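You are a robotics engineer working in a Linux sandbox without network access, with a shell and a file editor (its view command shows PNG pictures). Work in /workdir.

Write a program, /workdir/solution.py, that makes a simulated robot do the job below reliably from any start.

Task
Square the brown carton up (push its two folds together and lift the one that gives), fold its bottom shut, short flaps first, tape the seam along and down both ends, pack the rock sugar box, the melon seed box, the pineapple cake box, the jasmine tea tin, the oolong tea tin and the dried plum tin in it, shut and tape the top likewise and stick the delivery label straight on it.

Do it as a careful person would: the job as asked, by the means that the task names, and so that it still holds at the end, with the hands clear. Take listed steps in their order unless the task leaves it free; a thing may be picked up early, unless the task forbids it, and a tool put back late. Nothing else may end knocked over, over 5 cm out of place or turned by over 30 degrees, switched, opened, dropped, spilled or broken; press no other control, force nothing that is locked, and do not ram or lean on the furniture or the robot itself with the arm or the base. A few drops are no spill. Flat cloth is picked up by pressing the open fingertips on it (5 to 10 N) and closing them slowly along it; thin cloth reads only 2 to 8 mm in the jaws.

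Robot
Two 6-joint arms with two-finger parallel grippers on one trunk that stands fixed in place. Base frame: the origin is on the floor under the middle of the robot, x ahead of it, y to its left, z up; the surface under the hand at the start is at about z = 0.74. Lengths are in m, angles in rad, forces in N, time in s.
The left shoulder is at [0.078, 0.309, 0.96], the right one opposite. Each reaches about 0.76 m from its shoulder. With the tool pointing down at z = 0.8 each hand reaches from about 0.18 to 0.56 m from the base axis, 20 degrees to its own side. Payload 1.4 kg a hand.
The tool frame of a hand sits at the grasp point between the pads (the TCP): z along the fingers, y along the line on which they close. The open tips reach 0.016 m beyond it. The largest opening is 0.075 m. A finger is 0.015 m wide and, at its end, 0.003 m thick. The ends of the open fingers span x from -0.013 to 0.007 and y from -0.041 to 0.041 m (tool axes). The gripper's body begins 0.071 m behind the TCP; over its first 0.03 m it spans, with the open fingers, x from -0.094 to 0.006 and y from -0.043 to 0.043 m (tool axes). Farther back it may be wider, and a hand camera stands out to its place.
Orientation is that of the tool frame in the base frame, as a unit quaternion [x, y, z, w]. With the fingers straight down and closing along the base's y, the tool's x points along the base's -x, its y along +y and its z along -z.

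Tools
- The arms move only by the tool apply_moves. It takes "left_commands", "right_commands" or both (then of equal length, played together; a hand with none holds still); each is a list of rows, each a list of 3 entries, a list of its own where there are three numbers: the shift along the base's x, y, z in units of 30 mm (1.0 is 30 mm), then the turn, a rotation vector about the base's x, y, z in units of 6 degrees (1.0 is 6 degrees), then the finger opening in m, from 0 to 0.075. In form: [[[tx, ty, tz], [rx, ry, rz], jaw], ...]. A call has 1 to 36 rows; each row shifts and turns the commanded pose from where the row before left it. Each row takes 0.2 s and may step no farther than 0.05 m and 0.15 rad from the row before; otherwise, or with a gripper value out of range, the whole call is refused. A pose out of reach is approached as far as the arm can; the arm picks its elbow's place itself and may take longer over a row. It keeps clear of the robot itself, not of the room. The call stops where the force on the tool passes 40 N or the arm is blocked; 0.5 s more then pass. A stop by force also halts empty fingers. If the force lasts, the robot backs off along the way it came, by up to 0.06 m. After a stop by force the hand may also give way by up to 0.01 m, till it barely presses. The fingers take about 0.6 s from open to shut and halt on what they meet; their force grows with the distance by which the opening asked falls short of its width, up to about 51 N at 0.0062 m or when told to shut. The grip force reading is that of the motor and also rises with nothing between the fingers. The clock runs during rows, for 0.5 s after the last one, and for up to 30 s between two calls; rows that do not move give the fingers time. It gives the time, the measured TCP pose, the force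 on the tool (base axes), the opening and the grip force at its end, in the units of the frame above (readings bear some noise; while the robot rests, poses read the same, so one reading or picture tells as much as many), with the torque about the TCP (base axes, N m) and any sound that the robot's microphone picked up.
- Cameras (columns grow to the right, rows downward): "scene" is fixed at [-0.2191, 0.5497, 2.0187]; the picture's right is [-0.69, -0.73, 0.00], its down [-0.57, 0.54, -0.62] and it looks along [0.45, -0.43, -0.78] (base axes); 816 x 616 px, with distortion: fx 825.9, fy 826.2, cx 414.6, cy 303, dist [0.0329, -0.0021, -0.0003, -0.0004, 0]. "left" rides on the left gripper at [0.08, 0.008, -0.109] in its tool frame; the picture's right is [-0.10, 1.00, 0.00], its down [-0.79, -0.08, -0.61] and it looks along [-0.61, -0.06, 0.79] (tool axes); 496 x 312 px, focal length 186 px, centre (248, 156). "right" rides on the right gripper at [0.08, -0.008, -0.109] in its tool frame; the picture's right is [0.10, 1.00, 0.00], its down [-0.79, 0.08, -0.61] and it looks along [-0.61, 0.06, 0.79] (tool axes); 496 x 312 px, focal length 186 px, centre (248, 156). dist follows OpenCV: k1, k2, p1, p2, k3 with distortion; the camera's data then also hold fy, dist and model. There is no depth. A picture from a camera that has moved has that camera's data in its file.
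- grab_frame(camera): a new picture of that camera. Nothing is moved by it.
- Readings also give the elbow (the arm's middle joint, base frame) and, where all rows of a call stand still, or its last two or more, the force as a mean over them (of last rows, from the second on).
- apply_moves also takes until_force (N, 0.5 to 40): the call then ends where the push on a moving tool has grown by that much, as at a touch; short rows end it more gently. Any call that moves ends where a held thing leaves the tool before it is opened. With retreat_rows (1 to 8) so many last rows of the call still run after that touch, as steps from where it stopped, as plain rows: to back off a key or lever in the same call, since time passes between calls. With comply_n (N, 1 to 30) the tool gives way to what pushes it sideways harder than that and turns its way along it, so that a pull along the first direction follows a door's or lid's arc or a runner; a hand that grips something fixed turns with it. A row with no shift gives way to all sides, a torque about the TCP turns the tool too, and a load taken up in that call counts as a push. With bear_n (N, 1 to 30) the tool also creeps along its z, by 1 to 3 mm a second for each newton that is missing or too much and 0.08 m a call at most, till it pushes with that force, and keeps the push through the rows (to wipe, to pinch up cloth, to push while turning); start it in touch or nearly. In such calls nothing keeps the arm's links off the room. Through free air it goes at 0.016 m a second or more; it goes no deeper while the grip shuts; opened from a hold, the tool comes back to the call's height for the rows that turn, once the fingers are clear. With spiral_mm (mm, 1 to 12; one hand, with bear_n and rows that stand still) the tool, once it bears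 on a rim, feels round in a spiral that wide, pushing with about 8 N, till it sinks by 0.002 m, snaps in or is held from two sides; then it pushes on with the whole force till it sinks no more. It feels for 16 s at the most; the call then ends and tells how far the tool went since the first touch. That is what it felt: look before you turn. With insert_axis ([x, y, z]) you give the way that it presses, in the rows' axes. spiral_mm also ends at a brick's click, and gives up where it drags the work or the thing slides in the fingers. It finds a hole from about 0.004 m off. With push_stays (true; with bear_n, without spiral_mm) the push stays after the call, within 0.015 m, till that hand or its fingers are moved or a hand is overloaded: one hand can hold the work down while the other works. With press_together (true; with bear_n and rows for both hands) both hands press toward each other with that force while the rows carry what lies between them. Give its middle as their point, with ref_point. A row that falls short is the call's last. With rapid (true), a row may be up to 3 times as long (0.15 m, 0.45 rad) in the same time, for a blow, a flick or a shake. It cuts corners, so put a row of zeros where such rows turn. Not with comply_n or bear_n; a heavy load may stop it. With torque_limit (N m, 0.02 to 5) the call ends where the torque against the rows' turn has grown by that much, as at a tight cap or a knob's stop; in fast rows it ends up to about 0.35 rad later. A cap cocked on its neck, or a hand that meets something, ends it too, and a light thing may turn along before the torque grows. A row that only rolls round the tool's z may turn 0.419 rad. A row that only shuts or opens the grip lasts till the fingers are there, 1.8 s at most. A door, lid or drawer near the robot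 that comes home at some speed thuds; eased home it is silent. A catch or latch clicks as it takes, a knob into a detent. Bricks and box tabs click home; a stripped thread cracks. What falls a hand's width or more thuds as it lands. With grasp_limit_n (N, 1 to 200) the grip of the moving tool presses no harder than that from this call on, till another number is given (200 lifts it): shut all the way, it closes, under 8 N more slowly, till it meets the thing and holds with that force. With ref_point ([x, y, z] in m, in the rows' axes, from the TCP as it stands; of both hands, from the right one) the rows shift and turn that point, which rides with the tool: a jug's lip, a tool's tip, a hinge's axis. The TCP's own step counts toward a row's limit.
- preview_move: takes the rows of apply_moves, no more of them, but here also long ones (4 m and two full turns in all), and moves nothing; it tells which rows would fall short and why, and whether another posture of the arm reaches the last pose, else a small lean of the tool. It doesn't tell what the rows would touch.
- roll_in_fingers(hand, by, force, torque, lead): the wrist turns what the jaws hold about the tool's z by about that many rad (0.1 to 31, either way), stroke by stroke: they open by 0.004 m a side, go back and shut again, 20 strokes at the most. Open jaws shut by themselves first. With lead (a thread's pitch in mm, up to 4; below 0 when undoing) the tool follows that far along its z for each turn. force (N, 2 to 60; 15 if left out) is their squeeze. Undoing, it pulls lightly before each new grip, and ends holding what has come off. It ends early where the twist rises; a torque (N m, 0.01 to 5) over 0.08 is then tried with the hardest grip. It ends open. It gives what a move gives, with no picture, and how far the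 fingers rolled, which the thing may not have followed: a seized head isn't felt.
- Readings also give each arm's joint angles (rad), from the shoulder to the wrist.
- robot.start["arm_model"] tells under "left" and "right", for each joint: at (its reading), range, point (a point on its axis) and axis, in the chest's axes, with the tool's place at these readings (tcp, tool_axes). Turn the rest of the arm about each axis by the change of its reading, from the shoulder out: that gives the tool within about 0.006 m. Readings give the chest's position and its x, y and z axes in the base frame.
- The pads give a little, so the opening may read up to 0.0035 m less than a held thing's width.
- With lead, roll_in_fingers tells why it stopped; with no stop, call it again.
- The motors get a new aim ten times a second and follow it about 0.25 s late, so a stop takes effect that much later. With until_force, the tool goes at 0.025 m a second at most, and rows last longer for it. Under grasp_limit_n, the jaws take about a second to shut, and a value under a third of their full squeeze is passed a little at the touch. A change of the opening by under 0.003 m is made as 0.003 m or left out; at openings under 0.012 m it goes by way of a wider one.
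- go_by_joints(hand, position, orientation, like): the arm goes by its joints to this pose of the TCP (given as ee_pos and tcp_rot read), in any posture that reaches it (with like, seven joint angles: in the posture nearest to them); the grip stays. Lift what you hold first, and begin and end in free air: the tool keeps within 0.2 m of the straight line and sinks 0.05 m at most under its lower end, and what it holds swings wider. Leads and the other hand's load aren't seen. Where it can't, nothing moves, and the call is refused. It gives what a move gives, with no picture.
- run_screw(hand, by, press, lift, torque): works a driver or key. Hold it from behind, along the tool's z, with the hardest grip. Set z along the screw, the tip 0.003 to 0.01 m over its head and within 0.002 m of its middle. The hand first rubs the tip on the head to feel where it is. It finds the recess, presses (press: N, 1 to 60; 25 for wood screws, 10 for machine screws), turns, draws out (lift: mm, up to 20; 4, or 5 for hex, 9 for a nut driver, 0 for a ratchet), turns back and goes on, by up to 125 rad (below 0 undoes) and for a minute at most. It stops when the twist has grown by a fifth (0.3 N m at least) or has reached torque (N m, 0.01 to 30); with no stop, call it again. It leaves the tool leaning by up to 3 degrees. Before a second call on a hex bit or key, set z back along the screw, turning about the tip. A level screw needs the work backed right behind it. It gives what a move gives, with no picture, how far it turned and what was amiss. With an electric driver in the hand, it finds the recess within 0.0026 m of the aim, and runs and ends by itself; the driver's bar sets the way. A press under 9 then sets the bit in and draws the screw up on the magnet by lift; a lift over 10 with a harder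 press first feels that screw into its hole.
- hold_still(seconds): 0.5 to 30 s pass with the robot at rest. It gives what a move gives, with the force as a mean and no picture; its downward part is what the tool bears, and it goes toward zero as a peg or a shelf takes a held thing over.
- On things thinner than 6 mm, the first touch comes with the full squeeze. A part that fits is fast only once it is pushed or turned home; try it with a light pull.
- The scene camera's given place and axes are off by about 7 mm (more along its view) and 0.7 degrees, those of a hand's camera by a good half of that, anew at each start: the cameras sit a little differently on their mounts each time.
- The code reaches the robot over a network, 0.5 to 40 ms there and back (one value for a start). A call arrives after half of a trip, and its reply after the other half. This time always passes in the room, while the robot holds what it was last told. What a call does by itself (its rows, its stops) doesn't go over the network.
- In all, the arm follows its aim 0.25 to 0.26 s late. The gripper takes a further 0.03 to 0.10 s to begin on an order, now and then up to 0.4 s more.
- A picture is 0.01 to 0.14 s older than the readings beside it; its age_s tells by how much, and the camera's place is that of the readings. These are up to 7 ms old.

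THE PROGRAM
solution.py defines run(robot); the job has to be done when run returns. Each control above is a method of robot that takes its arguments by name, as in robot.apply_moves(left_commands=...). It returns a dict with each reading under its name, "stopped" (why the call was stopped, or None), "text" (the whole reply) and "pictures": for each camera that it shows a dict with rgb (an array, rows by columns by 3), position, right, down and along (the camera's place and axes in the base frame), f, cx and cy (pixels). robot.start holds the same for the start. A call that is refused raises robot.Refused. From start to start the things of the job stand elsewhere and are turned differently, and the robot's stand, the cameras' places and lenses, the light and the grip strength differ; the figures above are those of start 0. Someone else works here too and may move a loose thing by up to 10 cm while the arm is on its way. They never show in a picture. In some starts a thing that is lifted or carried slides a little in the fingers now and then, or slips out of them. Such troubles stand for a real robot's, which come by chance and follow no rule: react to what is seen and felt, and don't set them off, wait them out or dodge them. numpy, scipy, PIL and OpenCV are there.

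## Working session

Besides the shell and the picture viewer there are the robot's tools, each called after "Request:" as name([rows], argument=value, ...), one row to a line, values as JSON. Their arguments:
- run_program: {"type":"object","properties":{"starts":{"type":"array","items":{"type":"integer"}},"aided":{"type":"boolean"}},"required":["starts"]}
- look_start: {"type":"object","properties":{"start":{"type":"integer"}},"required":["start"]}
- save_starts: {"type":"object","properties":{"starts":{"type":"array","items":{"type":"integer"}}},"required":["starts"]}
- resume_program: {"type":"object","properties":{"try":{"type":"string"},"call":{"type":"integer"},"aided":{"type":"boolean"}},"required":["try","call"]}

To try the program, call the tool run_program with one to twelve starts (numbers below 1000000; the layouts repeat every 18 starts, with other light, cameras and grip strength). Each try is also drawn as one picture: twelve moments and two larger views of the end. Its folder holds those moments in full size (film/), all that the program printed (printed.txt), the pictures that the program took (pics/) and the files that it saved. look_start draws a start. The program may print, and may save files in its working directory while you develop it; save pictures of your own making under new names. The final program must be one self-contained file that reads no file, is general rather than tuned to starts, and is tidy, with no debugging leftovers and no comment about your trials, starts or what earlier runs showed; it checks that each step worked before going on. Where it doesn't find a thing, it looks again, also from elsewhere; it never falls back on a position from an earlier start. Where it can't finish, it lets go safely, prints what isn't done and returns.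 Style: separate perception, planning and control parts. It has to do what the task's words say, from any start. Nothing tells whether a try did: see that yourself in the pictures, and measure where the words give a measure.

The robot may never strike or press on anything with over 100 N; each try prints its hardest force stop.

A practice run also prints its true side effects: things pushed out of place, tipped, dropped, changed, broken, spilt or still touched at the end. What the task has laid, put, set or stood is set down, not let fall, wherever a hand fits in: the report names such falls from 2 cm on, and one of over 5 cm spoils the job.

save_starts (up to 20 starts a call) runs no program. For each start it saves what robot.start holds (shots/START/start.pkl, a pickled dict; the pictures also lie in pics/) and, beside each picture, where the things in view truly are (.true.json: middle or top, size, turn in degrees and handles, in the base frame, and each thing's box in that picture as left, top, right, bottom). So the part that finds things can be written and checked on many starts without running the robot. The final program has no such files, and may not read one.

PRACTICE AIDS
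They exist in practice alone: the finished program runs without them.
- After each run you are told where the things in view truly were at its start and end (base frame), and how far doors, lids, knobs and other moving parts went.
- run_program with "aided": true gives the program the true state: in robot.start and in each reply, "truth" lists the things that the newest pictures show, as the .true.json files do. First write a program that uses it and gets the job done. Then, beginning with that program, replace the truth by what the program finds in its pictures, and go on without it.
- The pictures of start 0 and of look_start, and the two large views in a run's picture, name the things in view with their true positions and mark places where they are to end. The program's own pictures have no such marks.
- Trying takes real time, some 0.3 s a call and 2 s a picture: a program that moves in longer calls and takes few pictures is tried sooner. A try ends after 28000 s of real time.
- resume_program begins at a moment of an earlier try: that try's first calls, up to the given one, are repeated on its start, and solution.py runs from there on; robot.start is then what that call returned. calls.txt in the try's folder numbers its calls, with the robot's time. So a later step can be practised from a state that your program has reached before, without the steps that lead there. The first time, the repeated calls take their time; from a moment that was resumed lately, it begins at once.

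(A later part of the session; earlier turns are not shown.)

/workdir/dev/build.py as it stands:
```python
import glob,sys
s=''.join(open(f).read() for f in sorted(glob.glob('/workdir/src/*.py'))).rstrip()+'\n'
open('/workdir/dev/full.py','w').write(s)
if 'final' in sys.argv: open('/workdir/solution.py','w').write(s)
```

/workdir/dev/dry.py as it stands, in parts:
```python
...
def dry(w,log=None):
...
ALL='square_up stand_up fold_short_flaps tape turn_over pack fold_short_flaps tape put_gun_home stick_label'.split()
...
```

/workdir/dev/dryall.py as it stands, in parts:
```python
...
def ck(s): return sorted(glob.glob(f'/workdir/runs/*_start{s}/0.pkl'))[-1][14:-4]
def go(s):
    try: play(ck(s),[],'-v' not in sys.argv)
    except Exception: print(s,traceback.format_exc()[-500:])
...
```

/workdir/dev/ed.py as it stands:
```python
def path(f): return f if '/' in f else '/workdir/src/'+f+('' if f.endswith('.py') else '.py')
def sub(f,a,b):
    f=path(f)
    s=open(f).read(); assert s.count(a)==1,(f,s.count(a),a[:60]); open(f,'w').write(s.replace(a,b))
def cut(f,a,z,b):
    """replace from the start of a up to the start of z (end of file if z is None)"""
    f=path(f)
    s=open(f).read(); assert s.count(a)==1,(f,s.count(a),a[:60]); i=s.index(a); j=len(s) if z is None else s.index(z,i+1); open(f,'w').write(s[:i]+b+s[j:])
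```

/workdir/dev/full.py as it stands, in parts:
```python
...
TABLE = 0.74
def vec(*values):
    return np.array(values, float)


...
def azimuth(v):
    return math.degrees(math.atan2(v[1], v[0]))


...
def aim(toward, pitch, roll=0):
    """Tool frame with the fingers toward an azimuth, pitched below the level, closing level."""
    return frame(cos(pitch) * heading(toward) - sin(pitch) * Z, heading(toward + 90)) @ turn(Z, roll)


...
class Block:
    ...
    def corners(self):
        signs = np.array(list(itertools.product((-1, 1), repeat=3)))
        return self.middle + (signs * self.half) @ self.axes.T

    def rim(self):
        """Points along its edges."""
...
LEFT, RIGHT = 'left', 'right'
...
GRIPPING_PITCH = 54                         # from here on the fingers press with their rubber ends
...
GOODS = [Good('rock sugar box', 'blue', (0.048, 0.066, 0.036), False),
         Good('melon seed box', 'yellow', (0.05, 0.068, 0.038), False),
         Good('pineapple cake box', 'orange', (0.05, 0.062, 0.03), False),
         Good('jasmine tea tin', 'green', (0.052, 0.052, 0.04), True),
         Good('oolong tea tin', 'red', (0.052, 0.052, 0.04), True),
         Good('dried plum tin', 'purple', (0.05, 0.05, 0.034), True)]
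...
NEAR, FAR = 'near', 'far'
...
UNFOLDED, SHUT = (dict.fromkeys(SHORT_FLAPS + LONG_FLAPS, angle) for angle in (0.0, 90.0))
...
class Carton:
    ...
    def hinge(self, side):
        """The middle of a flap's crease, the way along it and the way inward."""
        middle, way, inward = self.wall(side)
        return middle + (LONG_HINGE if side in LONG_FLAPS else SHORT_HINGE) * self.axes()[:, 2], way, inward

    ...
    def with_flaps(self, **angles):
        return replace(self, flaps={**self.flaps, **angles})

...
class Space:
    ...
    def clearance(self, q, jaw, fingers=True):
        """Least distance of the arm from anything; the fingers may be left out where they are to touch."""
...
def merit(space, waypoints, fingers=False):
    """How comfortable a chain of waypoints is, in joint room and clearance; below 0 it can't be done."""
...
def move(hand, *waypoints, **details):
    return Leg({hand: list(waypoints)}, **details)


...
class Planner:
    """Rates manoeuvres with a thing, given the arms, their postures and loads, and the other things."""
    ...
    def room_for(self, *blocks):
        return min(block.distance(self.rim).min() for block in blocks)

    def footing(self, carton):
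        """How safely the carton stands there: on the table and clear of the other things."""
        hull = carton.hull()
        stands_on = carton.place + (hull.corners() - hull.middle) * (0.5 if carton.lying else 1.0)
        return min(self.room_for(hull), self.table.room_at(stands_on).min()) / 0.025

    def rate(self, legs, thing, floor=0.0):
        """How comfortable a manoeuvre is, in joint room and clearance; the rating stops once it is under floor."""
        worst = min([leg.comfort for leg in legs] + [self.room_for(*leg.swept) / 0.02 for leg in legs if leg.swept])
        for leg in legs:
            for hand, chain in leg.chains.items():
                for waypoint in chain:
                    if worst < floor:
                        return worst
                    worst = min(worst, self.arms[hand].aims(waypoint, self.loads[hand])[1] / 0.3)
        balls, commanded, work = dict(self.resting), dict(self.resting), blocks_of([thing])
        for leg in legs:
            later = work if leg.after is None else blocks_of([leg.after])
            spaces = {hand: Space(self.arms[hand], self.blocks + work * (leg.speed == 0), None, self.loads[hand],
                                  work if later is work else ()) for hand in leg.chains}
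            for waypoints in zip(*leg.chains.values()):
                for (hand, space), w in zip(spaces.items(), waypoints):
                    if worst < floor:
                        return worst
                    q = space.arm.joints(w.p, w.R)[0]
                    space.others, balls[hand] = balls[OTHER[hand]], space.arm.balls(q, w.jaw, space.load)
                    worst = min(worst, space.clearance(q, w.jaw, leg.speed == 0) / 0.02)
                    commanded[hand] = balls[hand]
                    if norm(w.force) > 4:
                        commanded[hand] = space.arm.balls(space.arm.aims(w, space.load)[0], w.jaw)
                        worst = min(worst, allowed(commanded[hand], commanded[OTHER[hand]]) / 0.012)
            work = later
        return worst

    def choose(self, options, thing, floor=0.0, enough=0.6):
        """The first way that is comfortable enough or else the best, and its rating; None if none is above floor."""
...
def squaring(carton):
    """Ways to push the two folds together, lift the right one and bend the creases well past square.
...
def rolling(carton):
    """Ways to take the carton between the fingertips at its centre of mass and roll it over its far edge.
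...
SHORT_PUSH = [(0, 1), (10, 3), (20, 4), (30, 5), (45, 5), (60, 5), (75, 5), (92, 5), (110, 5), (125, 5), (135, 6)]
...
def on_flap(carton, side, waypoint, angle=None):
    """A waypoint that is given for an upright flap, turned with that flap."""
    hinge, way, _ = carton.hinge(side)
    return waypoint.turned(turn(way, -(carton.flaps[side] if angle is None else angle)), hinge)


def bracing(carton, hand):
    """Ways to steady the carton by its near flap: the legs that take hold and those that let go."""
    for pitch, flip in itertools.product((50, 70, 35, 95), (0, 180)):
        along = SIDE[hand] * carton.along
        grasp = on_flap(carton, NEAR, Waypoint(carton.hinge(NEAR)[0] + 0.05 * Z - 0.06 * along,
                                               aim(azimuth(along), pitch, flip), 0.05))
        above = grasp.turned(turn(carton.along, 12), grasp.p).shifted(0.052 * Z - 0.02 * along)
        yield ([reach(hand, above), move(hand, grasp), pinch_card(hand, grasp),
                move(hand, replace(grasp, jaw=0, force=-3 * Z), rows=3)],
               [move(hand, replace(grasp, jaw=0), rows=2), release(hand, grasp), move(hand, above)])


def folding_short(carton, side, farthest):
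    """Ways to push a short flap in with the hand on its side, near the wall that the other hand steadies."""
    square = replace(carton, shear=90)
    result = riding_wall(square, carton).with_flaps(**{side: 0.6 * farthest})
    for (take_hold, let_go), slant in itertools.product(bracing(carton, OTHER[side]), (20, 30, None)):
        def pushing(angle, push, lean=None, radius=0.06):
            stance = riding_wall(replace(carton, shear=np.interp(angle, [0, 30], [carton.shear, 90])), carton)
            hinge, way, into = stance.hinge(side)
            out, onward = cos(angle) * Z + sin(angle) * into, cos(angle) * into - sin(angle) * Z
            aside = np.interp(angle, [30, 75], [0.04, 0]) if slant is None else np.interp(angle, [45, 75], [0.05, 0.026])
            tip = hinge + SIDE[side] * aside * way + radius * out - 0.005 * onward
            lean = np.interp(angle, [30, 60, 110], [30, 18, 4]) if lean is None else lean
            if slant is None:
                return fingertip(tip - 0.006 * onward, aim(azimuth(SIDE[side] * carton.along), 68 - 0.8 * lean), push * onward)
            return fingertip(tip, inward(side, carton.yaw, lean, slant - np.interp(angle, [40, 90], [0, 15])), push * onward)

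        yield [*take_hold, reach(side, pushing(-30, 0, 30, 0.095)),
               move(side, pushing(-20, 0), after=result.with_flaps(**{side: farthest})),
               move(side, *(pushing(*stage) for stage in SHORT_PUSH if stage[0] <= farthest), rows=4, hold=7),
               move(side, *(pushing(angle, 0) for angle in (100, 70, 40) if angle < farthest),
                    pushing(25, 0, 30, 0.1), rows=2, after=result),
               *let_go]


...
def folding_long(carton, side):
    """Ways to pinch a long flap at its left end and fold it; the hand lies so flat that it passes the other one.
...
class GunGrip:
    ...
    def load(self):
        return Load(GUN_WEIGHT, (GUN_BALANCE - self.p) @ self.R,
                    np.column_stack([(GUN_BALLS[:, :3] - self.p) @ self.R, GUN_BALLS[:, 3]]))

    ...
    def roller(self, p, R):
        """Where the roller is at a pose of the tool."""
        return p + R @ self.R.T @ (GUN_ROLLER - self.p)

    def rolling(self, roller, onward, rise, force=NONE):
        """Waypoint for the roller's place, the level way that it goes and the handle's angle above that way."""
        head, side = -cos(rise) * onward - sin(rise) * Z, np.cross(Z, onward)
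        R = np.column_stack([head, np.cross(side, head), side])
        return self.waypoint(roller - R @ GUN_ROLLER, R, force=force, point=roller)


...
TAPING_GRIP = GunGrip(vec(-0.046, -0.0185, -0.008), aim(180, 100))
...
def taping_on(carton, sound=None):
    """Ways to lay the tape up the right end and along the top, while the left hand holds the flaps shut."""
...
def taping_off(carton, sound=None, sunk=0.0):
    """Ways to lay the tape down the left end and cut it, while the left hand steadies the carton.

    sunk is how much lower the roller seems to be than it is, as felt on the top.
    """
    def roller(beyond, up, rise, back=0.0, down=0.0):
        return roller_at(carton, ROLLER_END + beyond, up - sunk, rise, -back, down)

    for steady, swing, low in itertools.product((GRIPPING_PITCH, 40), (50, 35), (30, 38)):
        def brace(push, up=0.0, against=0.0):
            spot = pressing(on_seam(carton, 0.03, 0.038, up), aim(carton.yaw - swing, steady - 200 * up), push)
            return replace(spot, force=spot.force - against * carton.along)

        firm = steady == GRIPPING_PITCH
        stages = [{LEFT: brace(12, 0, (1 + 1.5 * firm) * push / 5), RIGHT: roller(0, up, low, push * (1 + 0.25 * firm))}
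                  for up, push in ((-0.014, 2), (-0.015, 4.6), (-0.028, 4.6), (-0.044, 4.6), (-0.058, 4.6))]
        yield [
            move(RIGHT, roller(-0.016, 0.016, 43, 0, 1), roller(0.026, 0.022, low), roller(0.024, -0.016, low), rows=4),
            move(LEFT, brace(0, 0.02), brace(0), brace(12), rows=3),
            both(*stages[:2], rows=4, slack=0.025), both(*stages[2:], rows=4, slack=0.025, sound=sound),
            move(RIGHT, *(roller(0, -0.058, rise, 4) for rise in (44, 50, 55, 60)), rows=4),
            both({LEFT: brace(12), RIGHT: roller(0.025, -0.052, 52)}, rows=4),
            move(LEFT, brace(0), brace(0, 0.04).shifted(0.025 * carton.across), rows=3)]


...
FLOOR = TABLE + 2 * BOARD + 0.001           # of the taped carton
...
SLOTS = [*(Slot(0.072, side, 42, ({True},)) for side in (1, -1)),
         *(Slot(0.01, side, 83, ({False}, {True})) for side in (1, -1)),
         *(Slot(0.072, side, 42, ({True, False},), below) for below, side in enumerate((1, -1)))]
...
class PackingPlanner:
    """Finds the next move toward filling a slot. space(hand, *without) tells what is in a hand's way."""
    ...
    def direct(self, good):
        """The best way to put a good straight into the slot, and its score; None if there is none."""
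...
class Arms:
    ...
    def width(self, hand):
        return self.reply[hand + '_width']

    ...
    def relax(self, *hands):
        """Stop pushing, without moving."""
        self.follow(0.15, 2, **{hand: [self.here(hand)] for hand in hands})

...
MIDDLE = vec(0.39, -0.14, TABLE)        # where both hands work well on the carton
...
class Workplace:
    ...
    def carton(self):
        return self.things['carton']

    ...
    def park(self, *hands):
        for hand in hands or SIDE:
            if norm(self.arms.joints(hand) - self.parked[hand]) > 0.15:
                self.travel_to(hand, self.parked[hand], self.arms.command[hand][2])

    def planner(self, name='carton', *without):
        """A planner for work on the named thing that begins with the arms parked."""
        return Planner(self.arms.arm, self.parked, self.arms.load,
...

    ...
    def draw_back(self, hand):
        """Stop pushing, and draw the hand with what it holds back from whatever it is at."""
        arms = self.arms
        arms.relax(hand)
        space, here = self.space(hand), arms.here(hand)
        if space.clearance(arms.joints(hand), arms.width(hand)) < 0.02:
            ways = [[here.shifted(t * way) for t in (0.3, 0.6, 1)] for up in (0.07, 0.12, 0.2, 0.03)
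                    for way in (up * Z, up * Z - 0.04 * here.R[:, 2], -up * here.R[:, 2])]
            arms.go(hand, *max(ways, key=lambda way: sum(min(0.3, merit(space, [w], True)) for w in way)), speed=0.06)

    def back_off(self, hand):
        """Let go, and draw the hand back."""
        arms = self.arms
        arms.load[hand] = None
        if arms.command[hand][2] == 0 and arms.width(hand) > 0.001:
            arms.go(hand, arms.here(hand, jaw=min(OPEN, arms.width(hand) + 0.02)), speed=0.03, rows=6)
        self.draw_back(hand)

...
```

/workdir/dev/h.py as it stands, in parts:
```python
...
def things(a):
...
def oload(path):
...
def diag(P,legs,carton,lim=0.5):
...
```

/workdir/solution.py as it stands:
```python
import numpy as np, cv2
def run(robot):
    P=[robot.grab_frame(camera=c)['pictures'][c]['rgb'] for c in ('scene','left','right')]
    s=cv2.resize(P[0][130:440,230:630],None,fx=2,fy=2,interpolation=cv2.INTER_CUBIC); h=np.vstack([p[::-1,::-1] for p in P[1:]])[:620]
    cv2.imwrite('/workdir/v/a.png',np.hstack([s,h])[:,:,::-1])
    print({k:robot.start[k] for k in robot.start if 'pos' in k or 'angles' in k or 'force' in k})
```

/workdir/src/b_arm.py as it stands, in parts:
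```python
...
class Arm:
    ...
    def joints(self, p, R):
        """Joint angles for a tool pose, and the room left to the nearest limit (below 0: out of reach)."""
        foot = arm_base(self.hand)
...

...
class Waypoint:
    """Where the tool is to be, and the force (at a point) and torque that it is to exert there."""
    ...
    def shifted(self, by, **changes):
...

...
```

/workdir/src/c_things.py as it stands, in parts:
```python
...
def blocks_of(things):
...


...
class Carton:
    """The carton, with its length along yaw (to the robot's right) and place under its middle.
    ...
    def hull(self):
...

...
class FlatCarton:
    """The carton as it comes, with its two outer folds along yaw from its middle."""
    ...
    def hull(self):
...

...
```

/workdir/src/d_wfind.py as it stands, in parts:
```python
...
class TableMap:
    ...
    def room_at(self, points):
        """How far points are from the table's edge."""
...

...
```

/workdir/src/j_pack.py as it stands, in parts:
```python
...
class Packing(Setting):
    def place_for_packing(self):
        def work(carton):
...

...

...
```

View /workdir/v/a.png

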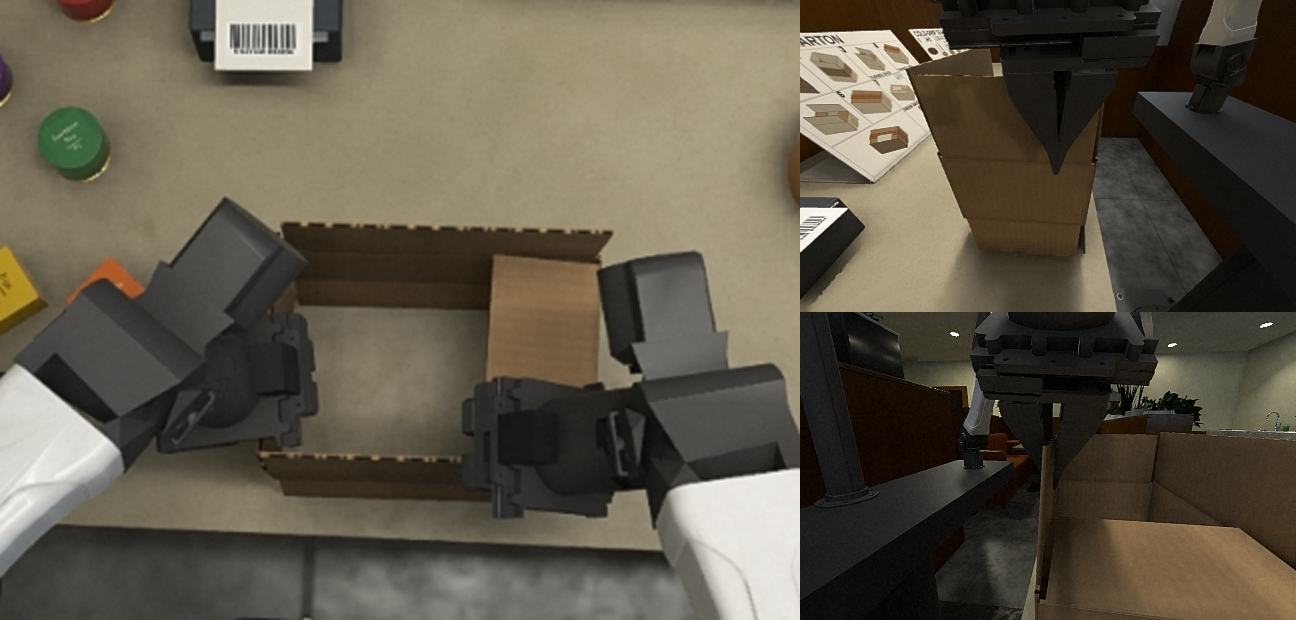

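```bash
cd /workdir && sed -n 75,175p src/c_things.py | grep -v '^$'; cat dev/dryall.py; cat dev/dry.py | cut -c1-220
```

```text
        """Points spread over the middle of its top."""
        spots = np.array(list(itertools.product(*[np.linspace(-share / 2, share / 2, 5)] * 2, [1]))) * self.size
        return self.place + spots @ turn(Z, self.yaw).T
    def solids(self):
        shape = cylinder(*self.size[1:]) if self.is_round else cuboid(*self.size)
        return [Solid(shape, self.middle(), turn(Z, self.yaw), self.colour)]
GOODS = [Good('rock sugar box', 'blue', (0.048, 0.066, 0.036), False),
         Good('melon seed box', 'yellow', (0.05, 0.068, 0.038), False),
         Good('pineapple cake box', 'orange', (0.05, 0.062, 0.03), False),
         Good('jasmine tea tin', 'green', (0.052, 0.052, 0.04), True),
         Good('oolong tea tin', 'red', (0.052, 0.052, 0.04), True),
         Good('dried plum tin', 'purple', (0.05, 0.05, 0.034), True)]
HALF_LENGTH, HALF_WIDTH = 0.1115, 0.0763    # from the middle of the carton to the middles of its walls
BOARD, FLAP = 0.0035, 0.075
LONG_HINGE, SHORT_HINGE = 0.051, 0.047      # from the middle of the walls' height
NEAR, FAR = 'near', 'far'
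SHORT_FLAPS, LONG_FLAPS = (LEFT, RIGHT), (NEAR, FAR)
UNFOLDED, SHUT = (dict.fromkeys(SHORT_FLAPS + LONG_FLAPS, angle) for angle in (0.0, 90.0))
@dataclass
class Carton:
    """The carton, with its length along yaw (to the robot's right) and place under its middle.
    The flaps are those of the end that is worked on: it is up, or toward the robot where the carton
    lies. The other end is taped shut or has its flaps straight. Shear is 90 where it is square.
    """
    place: np.ndarray
    yaw: float
    lying: bool = False
    taped: bool = False
    shear: float = 90.0
    flaps: dict = field(default_factory=UNFOLDED.copy)
    @property
    def along(self):
        return heading(self.yaw)
    @property
    def across(self):
        return heading(self.yaw + 90)
    def point(self, along=0.0, across=0.0, up=0.0):
        return self.place + along * self.along + across * self.across + up * Z
    def axes(self):
        """Its length, its width and the way to the end that is worked on."""
        return np.column_stack([self.along, Z, -self.across] if self.lying else [self.along, self.across, Z])
    def middle(self):
        if self.lying:
            return self.point(up=HALF_WIDTH * sin(self.shear) + BOARD / 2)
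        return self.point(up=LONG_HINGE + (BOARD / 2 if self.taped else FLAP))
    def is_shut(self):
        return bool(min(self.flaps.values()) > 72)
    def balance(self):
        """The centre of mass of the empty carton."""
        return self.middle() + 0.014 * (self.taped - self.is_shut()) * self.axes()[:, 2]
    def top(self):
        """The middle of the seam once the upper flaps are shut."""
        return self.middle() + (LONG_HINGE + BOARD / 2) * Z
    def tape_spots(self):
        """For the top and for each end: points that the tape has to cover, and the way that they face."""
        parts = [(self.top() + np.linspace(-0.1, 0.1, 9)[:, None] * self.along, Z)]
        for out in (self.along, -self.along):
            parts.append((self.top() + (HALF_LENGTH + BOARD / 2) * out - np.linspace(0.012, 0.04, 5)[:, None] * Z, out))
        return parts
    def wall(self, side):
        """The middle of a wall, the way along it and the way inward."""
        length, width, end = self.axes().T
        slant = cos(self.shear) * length + sin(self.shear) * width
        offset, way = {NEAR: (-HALF_WIDTH * slant, length), FAR: (HALF_WIDTH * slant, -length),
                       LEFT: (-HALF_LENGTH * length, -slant), RIGHT: (HALF_LENGTH * length, slant)}[side]
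        return self.middle() + offset, way, np.cross(end, way)
    def hinge(self, side):
        """The middle of a flap's crease, the way along it and the way inward."""
        middle, way, inward = self.wall(side)
        return middle + (LONG_HINGE if side in LONG_FLAPS else SHORT_HINGE) * self.axes()[:, 2], way, inward
    def hull(self):
        upper = FLAP * cos(min(90, *self.flaps.values()))
        lower = 0 if self.taped else FLAP
        half = vec(HALF_LENGTH + HALF_WIDTH * abs(cos(self.shear)), HALF_WIDTH, LONG_HINGE + (upper + lower) / 2)
        return Block(self.middle() + (upper - lower) / 2 * self.axes()[:, 2], half + BOARD / 2, self.axes())
    def flattened(self):
        """The lying carton pressed flat about its left fold."""
        return FlatCarton(self.point(FlatCarton.size[0] / 2 - HALF_LENGTH - HALF_WIDTH * cos(self.shear)), self.yaw)
    def with_flaps(self, **angles):
        return replace(self, flaps={**self.flaps, **angles})
"""dry runs of real surveys: dryall.py [-v] starts"""
from dry import *
import glob
def ck(s): return sorted(glob.glob(f'/workdir/runs/*_start{s}/0.pkl'))[-1][14:-4]
def go(s):
    try: play(ck(s),[],'-v' not in sys.argv)
    except Exception: print(s,traceback.format_exc()[-500:])
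if __name__=='__main__':
    import multiprocessing; multiprocessing.Pool(2).map(go,[int(x) for x in sys.argv[1:] if x!='-v'] or [s for s in range(19,37) if glob.glob(f'/workdir/runs/*_start{s}/0.pkl')],1)

def stuck(s):
    w=oload(ck(s)); w.things,w.packed,w.arms.load=pickle.load(open(f'/tmp/dry_{s}.pkl','rb')); return w
"""run steps offline with perfect arms and eyes"""
from drv import *
def dry(w,log=None):
    a=w.arms; w.ratings=[]
    def put(h,q,jaw):
        p,M=ideal_pose(h,q); a.reply.update({h+'_ee_pos':p,h+'_tcp_rot':Rotation.from_matrix(M).as_quat(),h+'_joint angles':np.insert(q,2,0),h+'_width':jaw}); a.command[h]=(p,M,jaw)
    def follow(speed=0,rows=0,**chains):
        for h,c in chains.items():
            for x in c: a._command_for(h,x)
            put(h,a.arm[h].joints(c[-1].p,c[-1].R)[0],c[-1].jaw)
    a.follow=follow; a.by_joints=lambda h,qs,jaw:put(h,qs[-1],jaw); a.settle=a.wait=lambda *x:None; a.heard=lambda s:True
    perform=w.perform
    w.perform=lambda legs,*n:perform([replace(l,width=None) for l in legs],*n); w.attempt=lambda f,*x,**k:f(*x)
    def take(c):
        w.ratings.append(c.hand[0]+' '+c.good.name.split()[0]+'>'*c.packs); a.load[c.hand]=held(c.good,c.taking[1]); a.go(c.hand,replace(c.taking[0],jaw=0)); return (0,1)
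    w.take=take
    def inspect(*g,**k): w.park(); return w.things['carton']
    w.inspect=inspect; w.find=lambda n,*x,**k:w.things[n]; w.refresh=lambda:None
    w.is_taped=lambda:True; w.is_there=lambda g:g.name!='label'; w.see_label=lambda:label_on(w.carton,-1); w.eyes.look=lambda c:None; full.colour_share=lambda *a:0
    m=w.manoeuvre
    def man(options,what,name='carton',floor=0.0):
        options=list(options); c=w.things[name]; r=w.planner(name).choose(options,c)[1]; w.ratings.append(f'{what}@{c.place[0]:.2f},{c.place[1]:.2f},{c.yaw:.0f}={r:.1f}'.replace('the ','').replace('0.','.')); m(options,w
    def grip(h,jaw,limit=None): put(h,a.joints(h),jaw); return jaw
    a.grip=grip
    w.manoeuvre=man
    return w
ALL='square_up stand_up fold_short_flaps tape turn_over pack fold_short_flaps tape put_gun_home stick_label'.split()
def load(path):
    if not path.isdigit(): return oload(path.replace('@','087_start'))
    import off; w=off.world(int(path)); w.shapes=[]; w.gun_home=w.things['gun']; return w
def play(path,steps,quiet=False):
    w=dry(load(path)); t0=time.process_time()
    try:
        for s in steps or ALL: n,*x=s.split(); t1=time.process_time(); getattr(w,n)(*x); w.ratings+=[f'{n} {time.process_time()-t1:.0f}s =0']*(time.process_time()-t1>25)
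    except Trouble as e: pickle.dump((w.things,w.packed,w.arms.load),open('/tmp/dry_'+path.split('/')[0].split('start')[-1]+'.pkl','wb')); w.ratings.append(f'TROUBLE {e} in {s} '+' < '.join(f.name for f in traceback.extr
    low=lambda r:'TROUBLE' in r or '=' in r and float(r.split('=')[1])<0.25
    print(path,'; '.join(r for r in w.ratings if not quiet or low(r)),f'| n {len(w.ratings)} cpu {time.process_time()-t0:.0f}',flush=True); return w
def one(s): play(str(s),[],True)
if __name__=='__main__':
    if sys.argv[1]=='all':
        import multiprocessing; multiprocessing.Pool(2).map(one,[int(x) for x in sys.argv[2:]] or range(18),1)
    else: play(sys.argv[1],sys.argv[2:])
```

```bash
cd /workdir && sed -n 175,200p src/c_things.py | grep -v '^$'; cat > /tmp/t.py <<'EOF'
import sys; sys.path.insert(0,'/workdir/dev')
from dryall import *
import cv2
im=np.full((3*330,6*250,3),255,np.uint8)
for L in range(18):
    s=next(s for s in (L+36,L+18) if glob.glob(f'/workdir/runs/*_start{s}/0.pkl')); w=oload(ck(s))
    px=lambda p:np.array([(L%6)*250+(0.85-p[0])*330,(L//6)*330+(0.42-p[1])*300]).round().astype(np.int32)
    for b in w.fixtures: cv2.fillConvexPoly(im,cv2.convexHull(np.array([px(np.clip(c,(.15,-.66,0),(.85,.42,2))) for c in b.corners()])),(200,200,200))
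    for n,t in w.things.items():
        for b in blocks_of([t]): cv2.fillConvexPoly(im,cv2.convexHull(np.array([px(c) for c in b.rim()])),{'carton':(120,170,220),'gun':(0,0,200),'feeder':(60,60,60)}.get(n,(200,120,0)))
    for c,col in ((Carton(vec(.44,-.14,TABLE),-46,taped=True),(0,160,0)),(FlatCarton(MIDDLE-0.02*Y,-96),(200,0,200))): cv2.polylines(im,[cv2.convexHull(np.array([px(p) for p in c.hull().corners()]))],True,col,1)
    cv2.putText(im,f'{L}/{s}',(L%6*250+190,L//6*330+20),0,0.5,(0,0,0))
cv2.imwrite('/workdir/v/a.png',im)
EOF
python3 dev/build.py; python3 /tmp/t.py
```

```text
        return replace(self, flaps={**self.flaps, **angles})
    def solids(self):
        end, solids = self.axes()[:, 2], []
        for side, angle in self.flaps.items():
            middle, way, inward = self.wall(side)
            half, hinge = (HALF_LENGTH, LONG_HINGE) if side in LONG_FLAPS else (HALF_WIDTH, SHORT_HINGE)
            solids.append(Solid(cuboid(2 * half + BOARD, 2 * hinge, BOARD), middle,
                                np.column_stack([way, end, -inward]), 'brown'))
            for sign, fold in ((1, angle), (-1, 90 * self.taped)):
                out = sign * cos(fold) * end + sin(fold) * inward
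                solids.append(Solid(cuboid(2 * half - BOARD, FLAP, BOARD), middle + sign * hinge * end + FLAP / 2 * out,
                                    np.column_stack([way, out, np.cross(way, out)]), 'brown'))
        return solids
@dataclass
class FlatCarton:
    """The carton as it comes, with its two outer folds along yaw from its middle."""
    place: np.ndarray
    yaw: float
    size = (0.37, 2 * (LONG_HINGE + FLAP), 0.01)
    lying, shear = True, 0.0
    def flattened(self):
        return self
```

View /workdir/v/a.png

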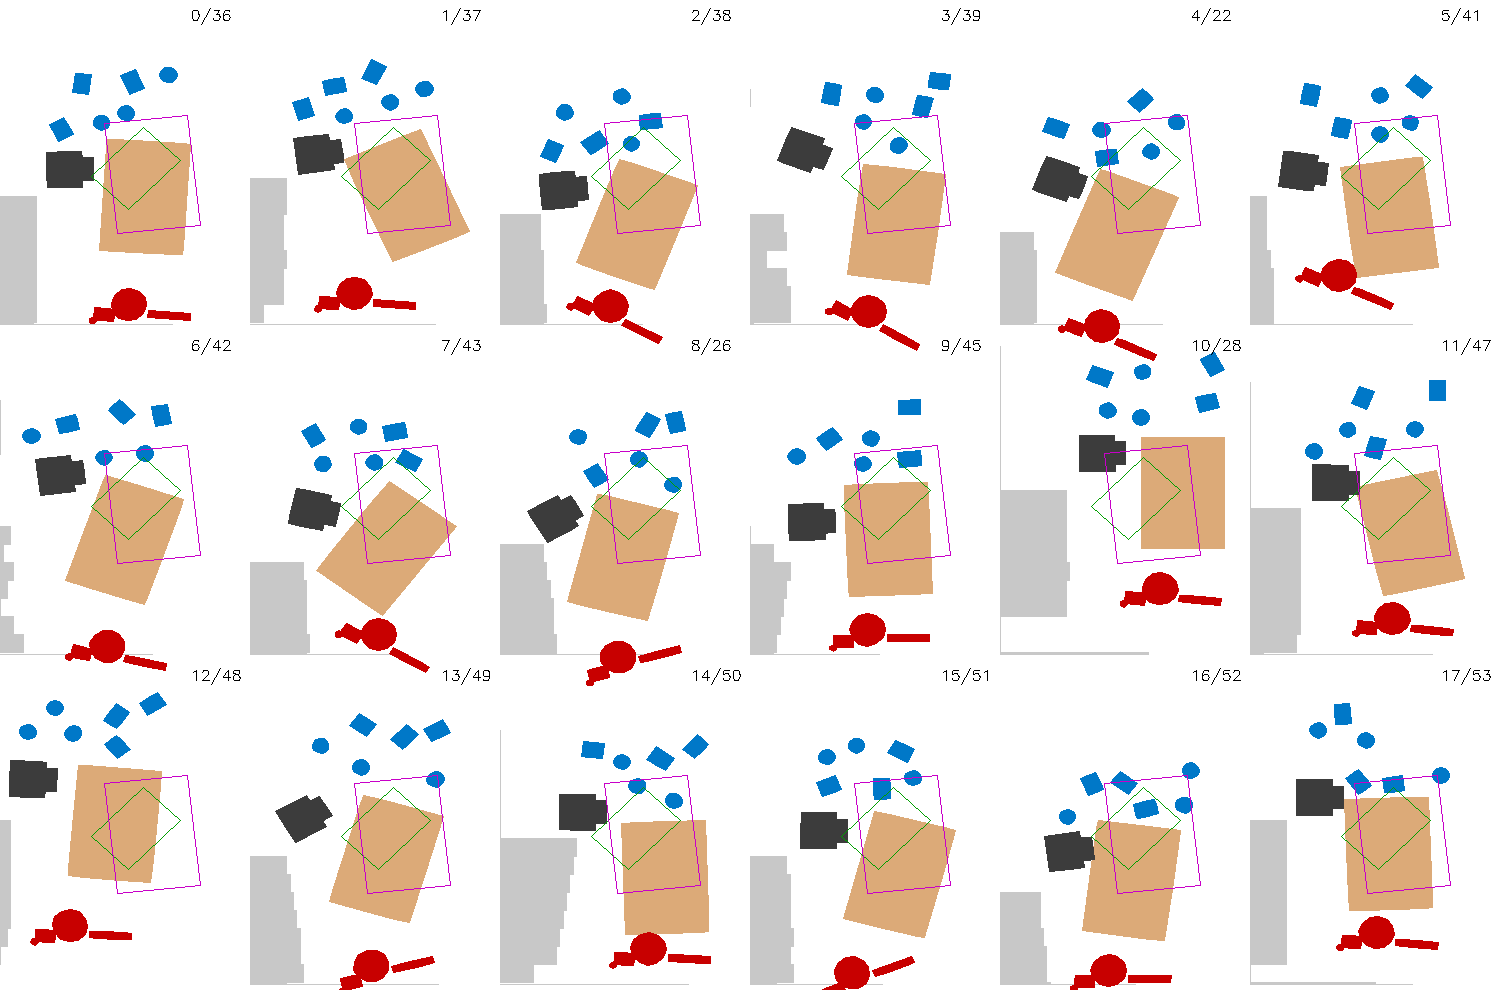

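```bash
cd /workdir && cat > /tmp/e.py <<'EOF'
import sys; sys.path.insert(0,'/workdir/dev')
from ed import *
sub('f3_tape','for steady, swing, low in itertools.product((GRIPPING_PITCH, 40), (50, 35), (30, 38)):','for swing, low in itertools.product((50, 35, 65), (30, 38)):')
sub('f3_tape','aim(carton.yaw - swing, steady - 200 * up)','aim(carton.yaw - swing, GRIPPING_PITCH - 200 * up)')
sub('f3_tape','''        firm = steady == GRIPPING_PITCH
        stages = [{LEFT: brace(12, 0, (1 + 1.5 * firm) * push / 5), RIGHT: roller(0, up, low, push * (1 + 0.25 * firm))}
                  for up, push in ((-0.014, 2), (-0.015, 4.6), (-0.028, 4.6), (-0.044, 4.6), (-0.058, 4.6))]
''','''        stages = [{LEFT: brace(12, 0, 0.4 * push), RIGHT: roller(0, up, low, push)}
                  for up, push in ((-0.014, 2.5), (-0.015, 5.8), (-0.028, 5.8), (-0.044, 5.8), (-0.058, 5.8))]
''')
sub('f2_flaps','''    """Ways to steady the carton by its near flap: the legs that take hold and those that let go."""
''','''    """Ways to steady the carton by its near flap: the legs that take hold and those that let go.

    The flap is held a little outward, so that the short flaps don't catch on its ends.
    """
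''')
sub('f2_flaps','''        grasp = on_flap(carton, NEAR, Waypoint(carton.hinge(NEAR)[0] + 0.05 * Z - 0.06 * along,
                                               aim(azimuth(along), pitch, flip), 0.05))
''','''        upright = Waypoint(carton.hinge(NEAR)[0] + 0.05 * Z - 0.06 * along, aim(azimuth(along), pitch, flip), 0.05)
        grasp, hold = on_flap(carton, NEAR, upright), replace(on_flap(carton, NEAR, upright, -2), jaw=0)
''')
sub('f2_flaps','''                move(hand, replace(grasp, jaw=0, force=-3 * Z), rows=3)],
               [move(hand, replace(grasp, jaw=0), rows=2), release''','''                move(hand, hold, exact=True), move(hand, replace(hold, force=-3 * Z), rows=3)],
               [move(hand, hold, replace(grasp, jaw=0), rows=2), release''')
sub('f2_flaps','''               move(side, *(pushing(*stage) for stage in SHORT_PUSH if stage[0] <= farthest), rows=4, hold=7),
''','''               move(side, *(pushing(*stage) for stage in SHORT_PUSH if stage[0] <= 45), rows=4, slack=0.035),
               move(side, *(pushing(*stage) for stage in SHORT_PUSH if 45 < stage[0] <= farthest), rows=4, hold=7),
''')
cut('h_work','''        arms.relax(hand)
        space, here''','''    def back_off''','''        arms.relax(hand)
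        for _ in range(2):
            space, here = self.space(hand), arms.here(hand)
            if space.clearance(arms.joints(hand), arms.width(hand)) < 0.02:
                ways = [[here.shifted(t * way) for t in (0.3, 0.6, 1)] for up in (0.07, 0.12, 0.2, 0.03)
                        for way in (up * Z, up * Z - 0.04 * here.R[:, 2], -up * here.R[:, 2])]
                with contextlib.suppress(Trouble):
                    return arms.go(hand, *max(ways, key=lambda way: sum(min(0.3, merit(space, [w], True)) for w in way)),
                                   speed=0.06)

''')
EOF
python3 /tmp/e.py; python3 dev/build.py; cat > /tmp/t.py <<'EOF'
import sys; sys.path.insert(0,'/workdir/dev')
from dryall import *
def one(s):
    w=dry(oload(ck(s))); goods={g.name:w.things.pop(g.name) for g in GOODS}
    try:
        for st in ALL[:5]: getattr(w,st)()
        w.place_for_packing(); e=''
    except Trouble as t: e=str(t)
    print(s,'; '.join(r.split(' ')[0][:4]+'@'+r.split('@')[1] for r in w.ratings if 'move' not in r and 'gun' not in r),sum('move' in r for r in w.ratings),w.carton.place[:2].round(2),w.carton.yaw,e,flush=True)
import multiprocessing; multiprocessing.Pool(2).map(one,[36,37,38,39,22,41,42,43,26,45,28,47,48,49,50,51,52,53],1)
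EOF
export OMP_NUM_THREADS=1; time python3 /tmp/t.py
```

```text
36 squa@.41,-.24,-86=.8; roll@.41,-.16,-86=.5; fold@.40,-.16,-86=.5; fold@.40,-.16,-86=.7; fold@.44,-.19,-55=.4; fold@.44,-.19,-55=.8; tape@.42,-.13,-46=.8; tape@.42,-.13,-46=.6; roll@.39,-.13,-88=.7; roll@.40,-.13,-88=.7 4 [ 0.41 -0.19] -12.0 
37 squa@.39,-.16,-96=.8; roll@.41,-.13,-88=.5; fold@.40,-.14,-88=.5; fold@.40,-.14,-88=1.0; fold@.40,-.14,-88=.3; fold@.40,-.14,-88=.6; tape@.44,-.13,-46=.7; tape@.44,-.13,-46=.6; roll@.39,-.13,-88=.9; roll@.40,-.13,-88=.7 5 [ 0.41 -0.19] -12.0 
38 squa@.39,-.16,-96=.8; roll@.41,-.13,-88=.5; fold@.40,-.14,-88=.5; fold@.40,-.14,-88=1.0; fold@.40,-.14,-88=.5; fold@.40,-.14,-88=.7; tape@.44,-.13,-46=.6; tape@.44,-.13,-46=.5; roll@.39,-.13,-88=.6; roll@.40,-.13,-88=.7 5 [ 0.41 -0.19] -12.0 
39 squa@.39,-.16,-96=.8; roll@.41,-.13,-88=.5; fold@.40,-.14,-88=.5; fold@.40,-.14,-88=1.0; fold@.44,-.22,-55=.4; fold@.44,-.22,-55=.6; tape@.44,-.13,-46=.8; tape@.44,-.13,-46=.6; roll@.39,-.13,-88=.9; roll@.40,-.13,-88=.7 6 [ 0.41 -0.19] -12.0 
22 squa@.39,-.16,-96=.8; roll@.41,-.13,-88=.5; fold@.40,-.14,-88=.5; fold@.40,-.14,-88=1.0; fold@.40,-.14,-88=.3; fold@.40,-.14,-88=.6; tape@.44,-.13,-46=.8; tape@.44,-.13,-46=.6; roll@.39,-.13,-88=.7; roll@.40,-.13,-88=.7 5 [ 0.41 -0.19] -12.0 
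41 squa@.39,-.16,-96=.8; roll@.41,-.13,-88=.5; fold@.40,-.14,-88=.5; fold@.40,-.14,-88=.9; fold@.44,-.22,-55=.4; fold@.44,-.22,-55=.8; tape@.44,-.13,-46=.6; tape@.44,-.13,-46=.5; roll@.39,-.13,-88=.7; roll@.40,-.13,-88=.7 6 [ 0.41 -0.19] -12.0 
42 squa@.39,-.16,-96=.8; roll@.41,-.13,-88=.5; fold@.40,-.14,-88=.5; fold@.40,-.14,-88=1.0; fold@.40,-.14,-88=.4; fold@.40,-.14,-88=.6; tape@.44,-.13,-46=.6; tape@.44,-.13,-46=.5; roll@.39,-.13,-88=.9; roll@.40,-.13,-88=.7 5 [ 0.41 -0.19] -12.0 
43 squa@.39,-.16,-96=.8; roll@.41,-.13,-88=.5; fold@.40,-.14,-88=.5; fold@.40,-.14,-88=.6; fold@.40,-.14,-88=.4; fold@.40,-.14,-88=.7; tape@.44,-.13,-37=.6; tape@.44,-.13,-37=.5; roll@.39,-.13,-88=.7; roll@.40,-.13,-88=.7 5 [ 0.41 -0.19] -12.0 
26 squa@.39,-.16,-96=.8; roll@.41,-.13,-88=.5; fold@.40,-.14,-88=.5; fold@.40,-.14,-88=1.0; fold@.40,-.14,-88=.4; fold@.40,-.14,-88=.7; tape@.44,-.13,-42=.8; tape@.44,-.13,-42=.5; roll@.39,-.13,-88=.8; roll@.40,-.13,-88=.7 5 [ 0.41 -0.19] -12.0 
45 squa@.43,-.28,-92=.8; roll@.44,-.20,-92=.5; fold@.39,-.10,-88=.5; fold@.39,-.10,-88=1.0; fold@.39,-.10,-88=.3; fold@.39,-.10,-88=.4; tape@.44,-.13,-46=.6; tape@.44,-.13,-46=.5; roll@.39,-.13,-88=.8; roll@.40,-.13,-88=.7 4 [ 0.41 -0.19] -12.0 
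28 squa@.30,-.12,-90=.5; roll@.41,-.18,-88=.5; fold@.38,-.10,-88=.5; fold@.38,-.10,-88=1.0; fold@.38,-.10,-88=.3; fold@.38,-.10,-88=.4; tape@.42,-.13,-46=.8; tape@.42,-.13,-46=.6; roll@.39,-.15,-88=.6; roll@.40,-.15,-88=.7 6 [ 0.41 -0.19] -12.0 
47 squa@.38,-.13,-96=.5; roll@.42,-.25,-88=.4; fold@.39,-.10,-88=.5; fold@.39,-.10,-88=1.0; fold@.39,-.10,-88=.3; fold@.39,-.10,-88=.4; tape@.41,-.15,-46=.7; tape@.41,-.15,-46=.6; roll@.39,-.13,-88=.6; roll@.40,-.13,-88=.7 7 [ 0.41 -0.19] -12.0 
48 squa@.50,-.12,-85=.8; roll@.50,-.05,-85=.5; fold@.49,-.05,-85=.5; fold@.49,-.05,-85=.5; fold@.47,-.30,-55=.3; fold@.47,-.30,-55=1.0 2 [ 0.47 -0.3 ] -55.0 there is no room to work on the carton
49 squa@.39,-.16,-96=.8; roll@.41,-.13,-88=.5; fold@.40,-.14,-88=.5; fold@.40,-.14,-88=1.0; fold@.40,-.14,-88=.4; fold@.40,-.14,-88=.6; tape@.44,-.13,-46=.7; tape@.44,-.13,-46=.6; roll@.39,-.13,-88=.6; roll@.40,-.13,-88=.7 5 [ 0.41 -0.19] -12.0 
50 squa@.38,-.16,-96=.8; roll@.39,-.18,-88=.4; fold@.39,-.18,-88=.5; fold@.39,-.18,-88=.7; fold@.39,-.18,-88=.3; fold@.39,-.18,-88=.9; tape@.42,-.15,-46=.5; tape@.42,-.15,-46=.6; roll@.39,-.13,-88=.8; roll@.40,-.13,-88=.7 5 [ 0.41 -0.19] -12.0 
51 squa@.39,-.16,-96=.8; roll@.41,-.13,-88=.5; fold@.40,-.14,-88=.5; fold@.40,-.14,-88=1.0; fold@.40,-.14,-88=.3; fold@.40,-.14,-88=.4; tape@.41,-.13,-46=.7; tape@.41,-.13,-46=.6; roll@.39,-.13,-88=.8; roll@.40,-.13,-88=.7 5 [ 0.41 -0.19] -12.0 
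52 squa@.39,-.16,-96=.8; roll@.41,-.13,-88=.4; fold@.40,-.14,-88=.5; fold@.40,-.14,-88=1.0; fold@.40,-.14,-88=.3; fold@.40,-.14,-88=.4; tape@.44,-.13,-42=.8; tape@.44,-.13,-42=.6; roll@.39,-.13,-88=.7; roll@.40,-.13,-88=.7 5 [ 0.41 -0.19] -12.0 
53 squa@.39,-.16,-96=.8; roll@.41,-.13,-88=.5; fold@.40,-.14,-88=.5; fold@.40,-.14,-88=1.0; fold@.40,-.14,-88=.6; fold@.40,-.14,-88=.7; tape@.44,-.13,-46=.6; tape@.44,-.13,-46=.6; roll@.39,-.13,-88=.7; roll@.40,-.13,-88=.7 5 [ 0.41 -0.19] -12.0 
real	4m31.364s
user	8m45.747s
sys	0m0.100s
```

```bash
cd /workdir && cat > /tmp/t.py <<'EOF'
import sys; sys.path.insert(0,'/workdir/dev')
from dryall import *
for s in (36,37,28,48,49,50):
    w=oload(ck(s)); print(s,'edge x at y=-.1:',next(x for x in np.arange(0.1,0.5,0.01) if w.table.room_at(vec(x,-.1,0))[0]>0).round(2),'far',[round(x,2) for x in np.arange(0.1,0.95,0.01) if w.table.room_at(vec(x,-.1,0))[0]>0][-1],'left',[round(y,2) for y in np.arange(0,0.6,0.01) if w.table.room_at(vec(.42,y,0))[0]>0][-1])
w=dry(oload(ck(48))); goods={g.name:w.things.pop(g.name) for g in GOODS}
P=w.planner('carton','gun'); P.loads={LEFT:None,RIGHT:TAPING_GRIP.load()}
for x,y,yaw in ((.44,-.13,-46),(.46,-.13,-46),(.48,-.13,-46),(.46,-.13,-55),(.46,-.10,-50),(.46,-.17,-55)):
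    c=Carton(vec(x,y,TABLE),yaw).with_flaps(left=85,right=85,near=45,far=45); sh=c.with_flaps(**SHUT)
    print(x,y,yaw,round(P.footing(c),2),round(P.choose(taping_on(c),c,-9)[1],2),round(P.choose(taping_off(c),sh,-9)[1],2))
c=Carton(vec(.48,-.13,TABLE),-46).with_flaps(**SHUT); diag(P,P.choose(taping_off(c),c,-9)[0],c); diag(P,P.choose(taping_on(c),c,-9)[0],c)
EOF
export OMP_NUM_THREADS=1; time python3 /tmp/t.py
```

```text
36 edge x at y=-.1: 0.23 far 0.94 left 0.22
37 edge x at y=-.1: 0.2 far 0.93 left 0.26
28 edge x at y=-.1: 0.15 far 0.84 left 0.37
48 edge x at y=-.1: 0.34 far 0.94 left 0.36
49 edge x at y=-.1: 0.23 far 0.94 left 0.27
50 edge x at y=-.1: 0.19 far 0.89 left 0.21
0.44 -0.13 -46 0.0 0.6 -0.06
0.46 -0.13 -46 0.0 0.6 -0.11
0.48 -0.13 -46 0.76 0.25 -1.83
0.46 -0.13 -55 0.0 -0.21 -3.77
0.46 -0.1 -50 0.0 0.6 -0.22
0.46 -0.17 -55 0.0 -0.75 -2.45
 leg 1 leftq -0.83 #1 q [ 34.  68.  13.  83.  57. -57.] aim [ 34.  68.  13.  83.  57. -57.]
 leg 1 leftc -1.79 #1 other arm ((43), (41))
 leg 1 lefta -1.83 #2 allowed; apart -0.030
 leg 2 leftq -0.83 #0 q [ 34.  68.  13.  83.  57. -57.] aim [ 34.  73.  16.  90.  62. -56.]
 leg 2 lefta -1.82 #0 allowed; apart -0.030
 leg 2 leftc -1.79 #0 other arm ((43), (41))
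 leg 2 rightc -1.30 #1 other arm ((41), (43))
 leg 3 leftq -0.83 #0 q [ 34.  68.  13.  83.  57. -57.] aim [ 34.  73.  16.  92.  62. -56.]
 leg 3 leftc -1.39 #1 other arm ((43), (41))
 leg 3 rightc -1.39 #0 other arm ((41), (43))
 leg 4 rightc -0.55 #0 other arm ((41), (43))
 leg 5 leftq -0.83 #0 q [ 34.  68.  13.  83.  57. -57.] aim [ 34.  73.  16.  89.  61. -56.]
 leg 5 lefta -1.12 #0 allowed; apart -0.021
 leg 5 leftc -0.02 #0 other arm ((25), (37))
 leg 5 rightc -0.15 #0 other arm ((41), (43))
 leg 6 leftq -1.00 #1 q [ 29.  65.  13.  84.  49. -60.] aim [ 29.  65.  13.  84.  49. -60.]
 leg 6 leftc -0.15 #0 other arm ((43), (41))
 leg 8 leftq 0.25 #0 q [ 30.  56.  33.  60.  53. -40.] aim [ 30.  56.  33.  60.  53. -40.]
real	0m1.655s
user	0m1.505s
sys	0m0.072s
```

```bash
cd /workdir && cat > /tmp/e.py <<'EOF'
import sys; sys.path.insert(0,'/workdir/dev')
from ed import *
cut('f0_plan','''        hull = carton.hull()
        stands_on''','''    def rate(''','''        hull = carton.hull()
        middle, corners = (self.table.room_at(carton.place + share * (hull.corners() - hull.middle)).min()
                           for share in ((0.5, 0.5) if carton.lying else (0.65, 1.0)))
        return min(self.room_for(hull), middle, corners + 0.0115) / 0.025

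''')
EOF
python3 /tmp/e.py; python3 dev/build.py; cat > /tmp/t.py <<'EOF'
import sys; sys.path.insert(0,'/workdir/dev')
from dryall import *
w=dry(oload(ck(49))); goods={g.name:w.things.pop(g.name) for g in GOODS}
flat=FlatCarton(vec(.39,-.16,TABLE),-96); ly=Carton(vec(.41,-.13,TABLE),-88,lying=True); up=Carton(vec(.40,-.13,TABLE),-88); tp=Carton(vec(.44,-.13,TABLE),-46).with_flaps(left=85,right=85,near=45,far=45)
P=w.planner('carton','gun'); G=w.planner('carton','gun'); G.loads={LEFT:None,RIGHT:TAPING_GRIP.load()}
jobs=[('s',P,squaring(flat),flat),('r',P,rolling(ly),ly),('f',P,folding_short(up,LEFT,135),up),('l',P,folding_long(up.with_flaps(left=85,right=85),FAR),up.with_flaps(left=85,right=85)),('t',G,taping_off(tp),tp.with_flaps(**SHUT)),('R',P,rolling(replace(up,taped=True,flaps=SHUT,place=up.place) ),up.with_flaps(**SHUT))]
jobs=[(n,p,p.choose(o,c)[0],c) for n,p,o,c in jobs]; base=[p.rate(l,c) for n,p,l,c in jobs]; print(np.round(base,2))
pk=Carton(vec(.41,-.19,TABLE),-12,taped=True); w.things['carton']=pk; w.things['feeder']=replace(w.things['feeder'],place=vec(.8,-.1,TABLE)); w.park()
PP=[PackingPlanner(w.space,pk,SLOTS[i],FLOOR) for i in (0,2)]; print([p.entries for p in PP])
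for y in np.arange(0.27,-0.03,-0.03):
    row=d=e=''
    for x in np.arange(0.66,0.2,-0.03):
        g=replace(GOODS[1],place=vec(x,y,TABLE),yaw=0); ch='.'
        for (n,p,l,c),b in zip(jobs,base):
            Q=Planner(p.arms,w.parked,p.loads,p.blocks+blocks_of([g]),p.table)
            if min(Q.rate(l,c),Q.footing(c))<min(b,0.6)-0.02: ch=n; break
        row+=ch; c=PP[0].direct(replace(GOODS[3],place=vec(x,y,TABLE)))[0]; d+=c.hand[0] if c else '.'
        e+=str(sum(PP[1].direct(replace(g,yaw=a))[0] is not None for a in range(0,180,30)))
    print('%5.2f'%y,row,d,e)
EOF
export OMP_NUM_THREADS=1; time python3 /tmp/t.py
```

```text
[0.76 0.55 1.   0.39 0.53 0.28]
[[('right', 0)], [('right', 0)]]
 0.27 ................ ......rrrrrrrrr. 0000000000000000
 0.24 ................ .....rrrrrrrrrr. 0000000000000000
 0.21 ................ ....rrrrrrrrrrrr 0000000000001210
 0.18 ................ ...rrrrrrrrrrrrr 0000000000135510
 0.15 ......ssss...... ..rrrrrrrrrrrrrr 0000000002456510
 0.12 .....sssss.sssr. .rrrrrrrrrrrrrrr 0000000035666620
 0.09 ...sssssssssssr. .rrrrrrrrrrrrrrr 0000000456666620
 0.06 ...sssssssssssr. rrrrrrrrrrrrrrrr 0000003566666620
 0.03 ...sssssssssssr. rrrrrrrrrrrrrrrr 0000025666666520
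 0.00 ...ssssssssssss. rrrrrrrrrrrrrrr. 0000025665455530
-0.03 ...ssssssssssss. rrrrrrrrrrrrrrr. 0000234432333420
real	0m28.364s
user	0m28.096s
sys	0m0.028s
```

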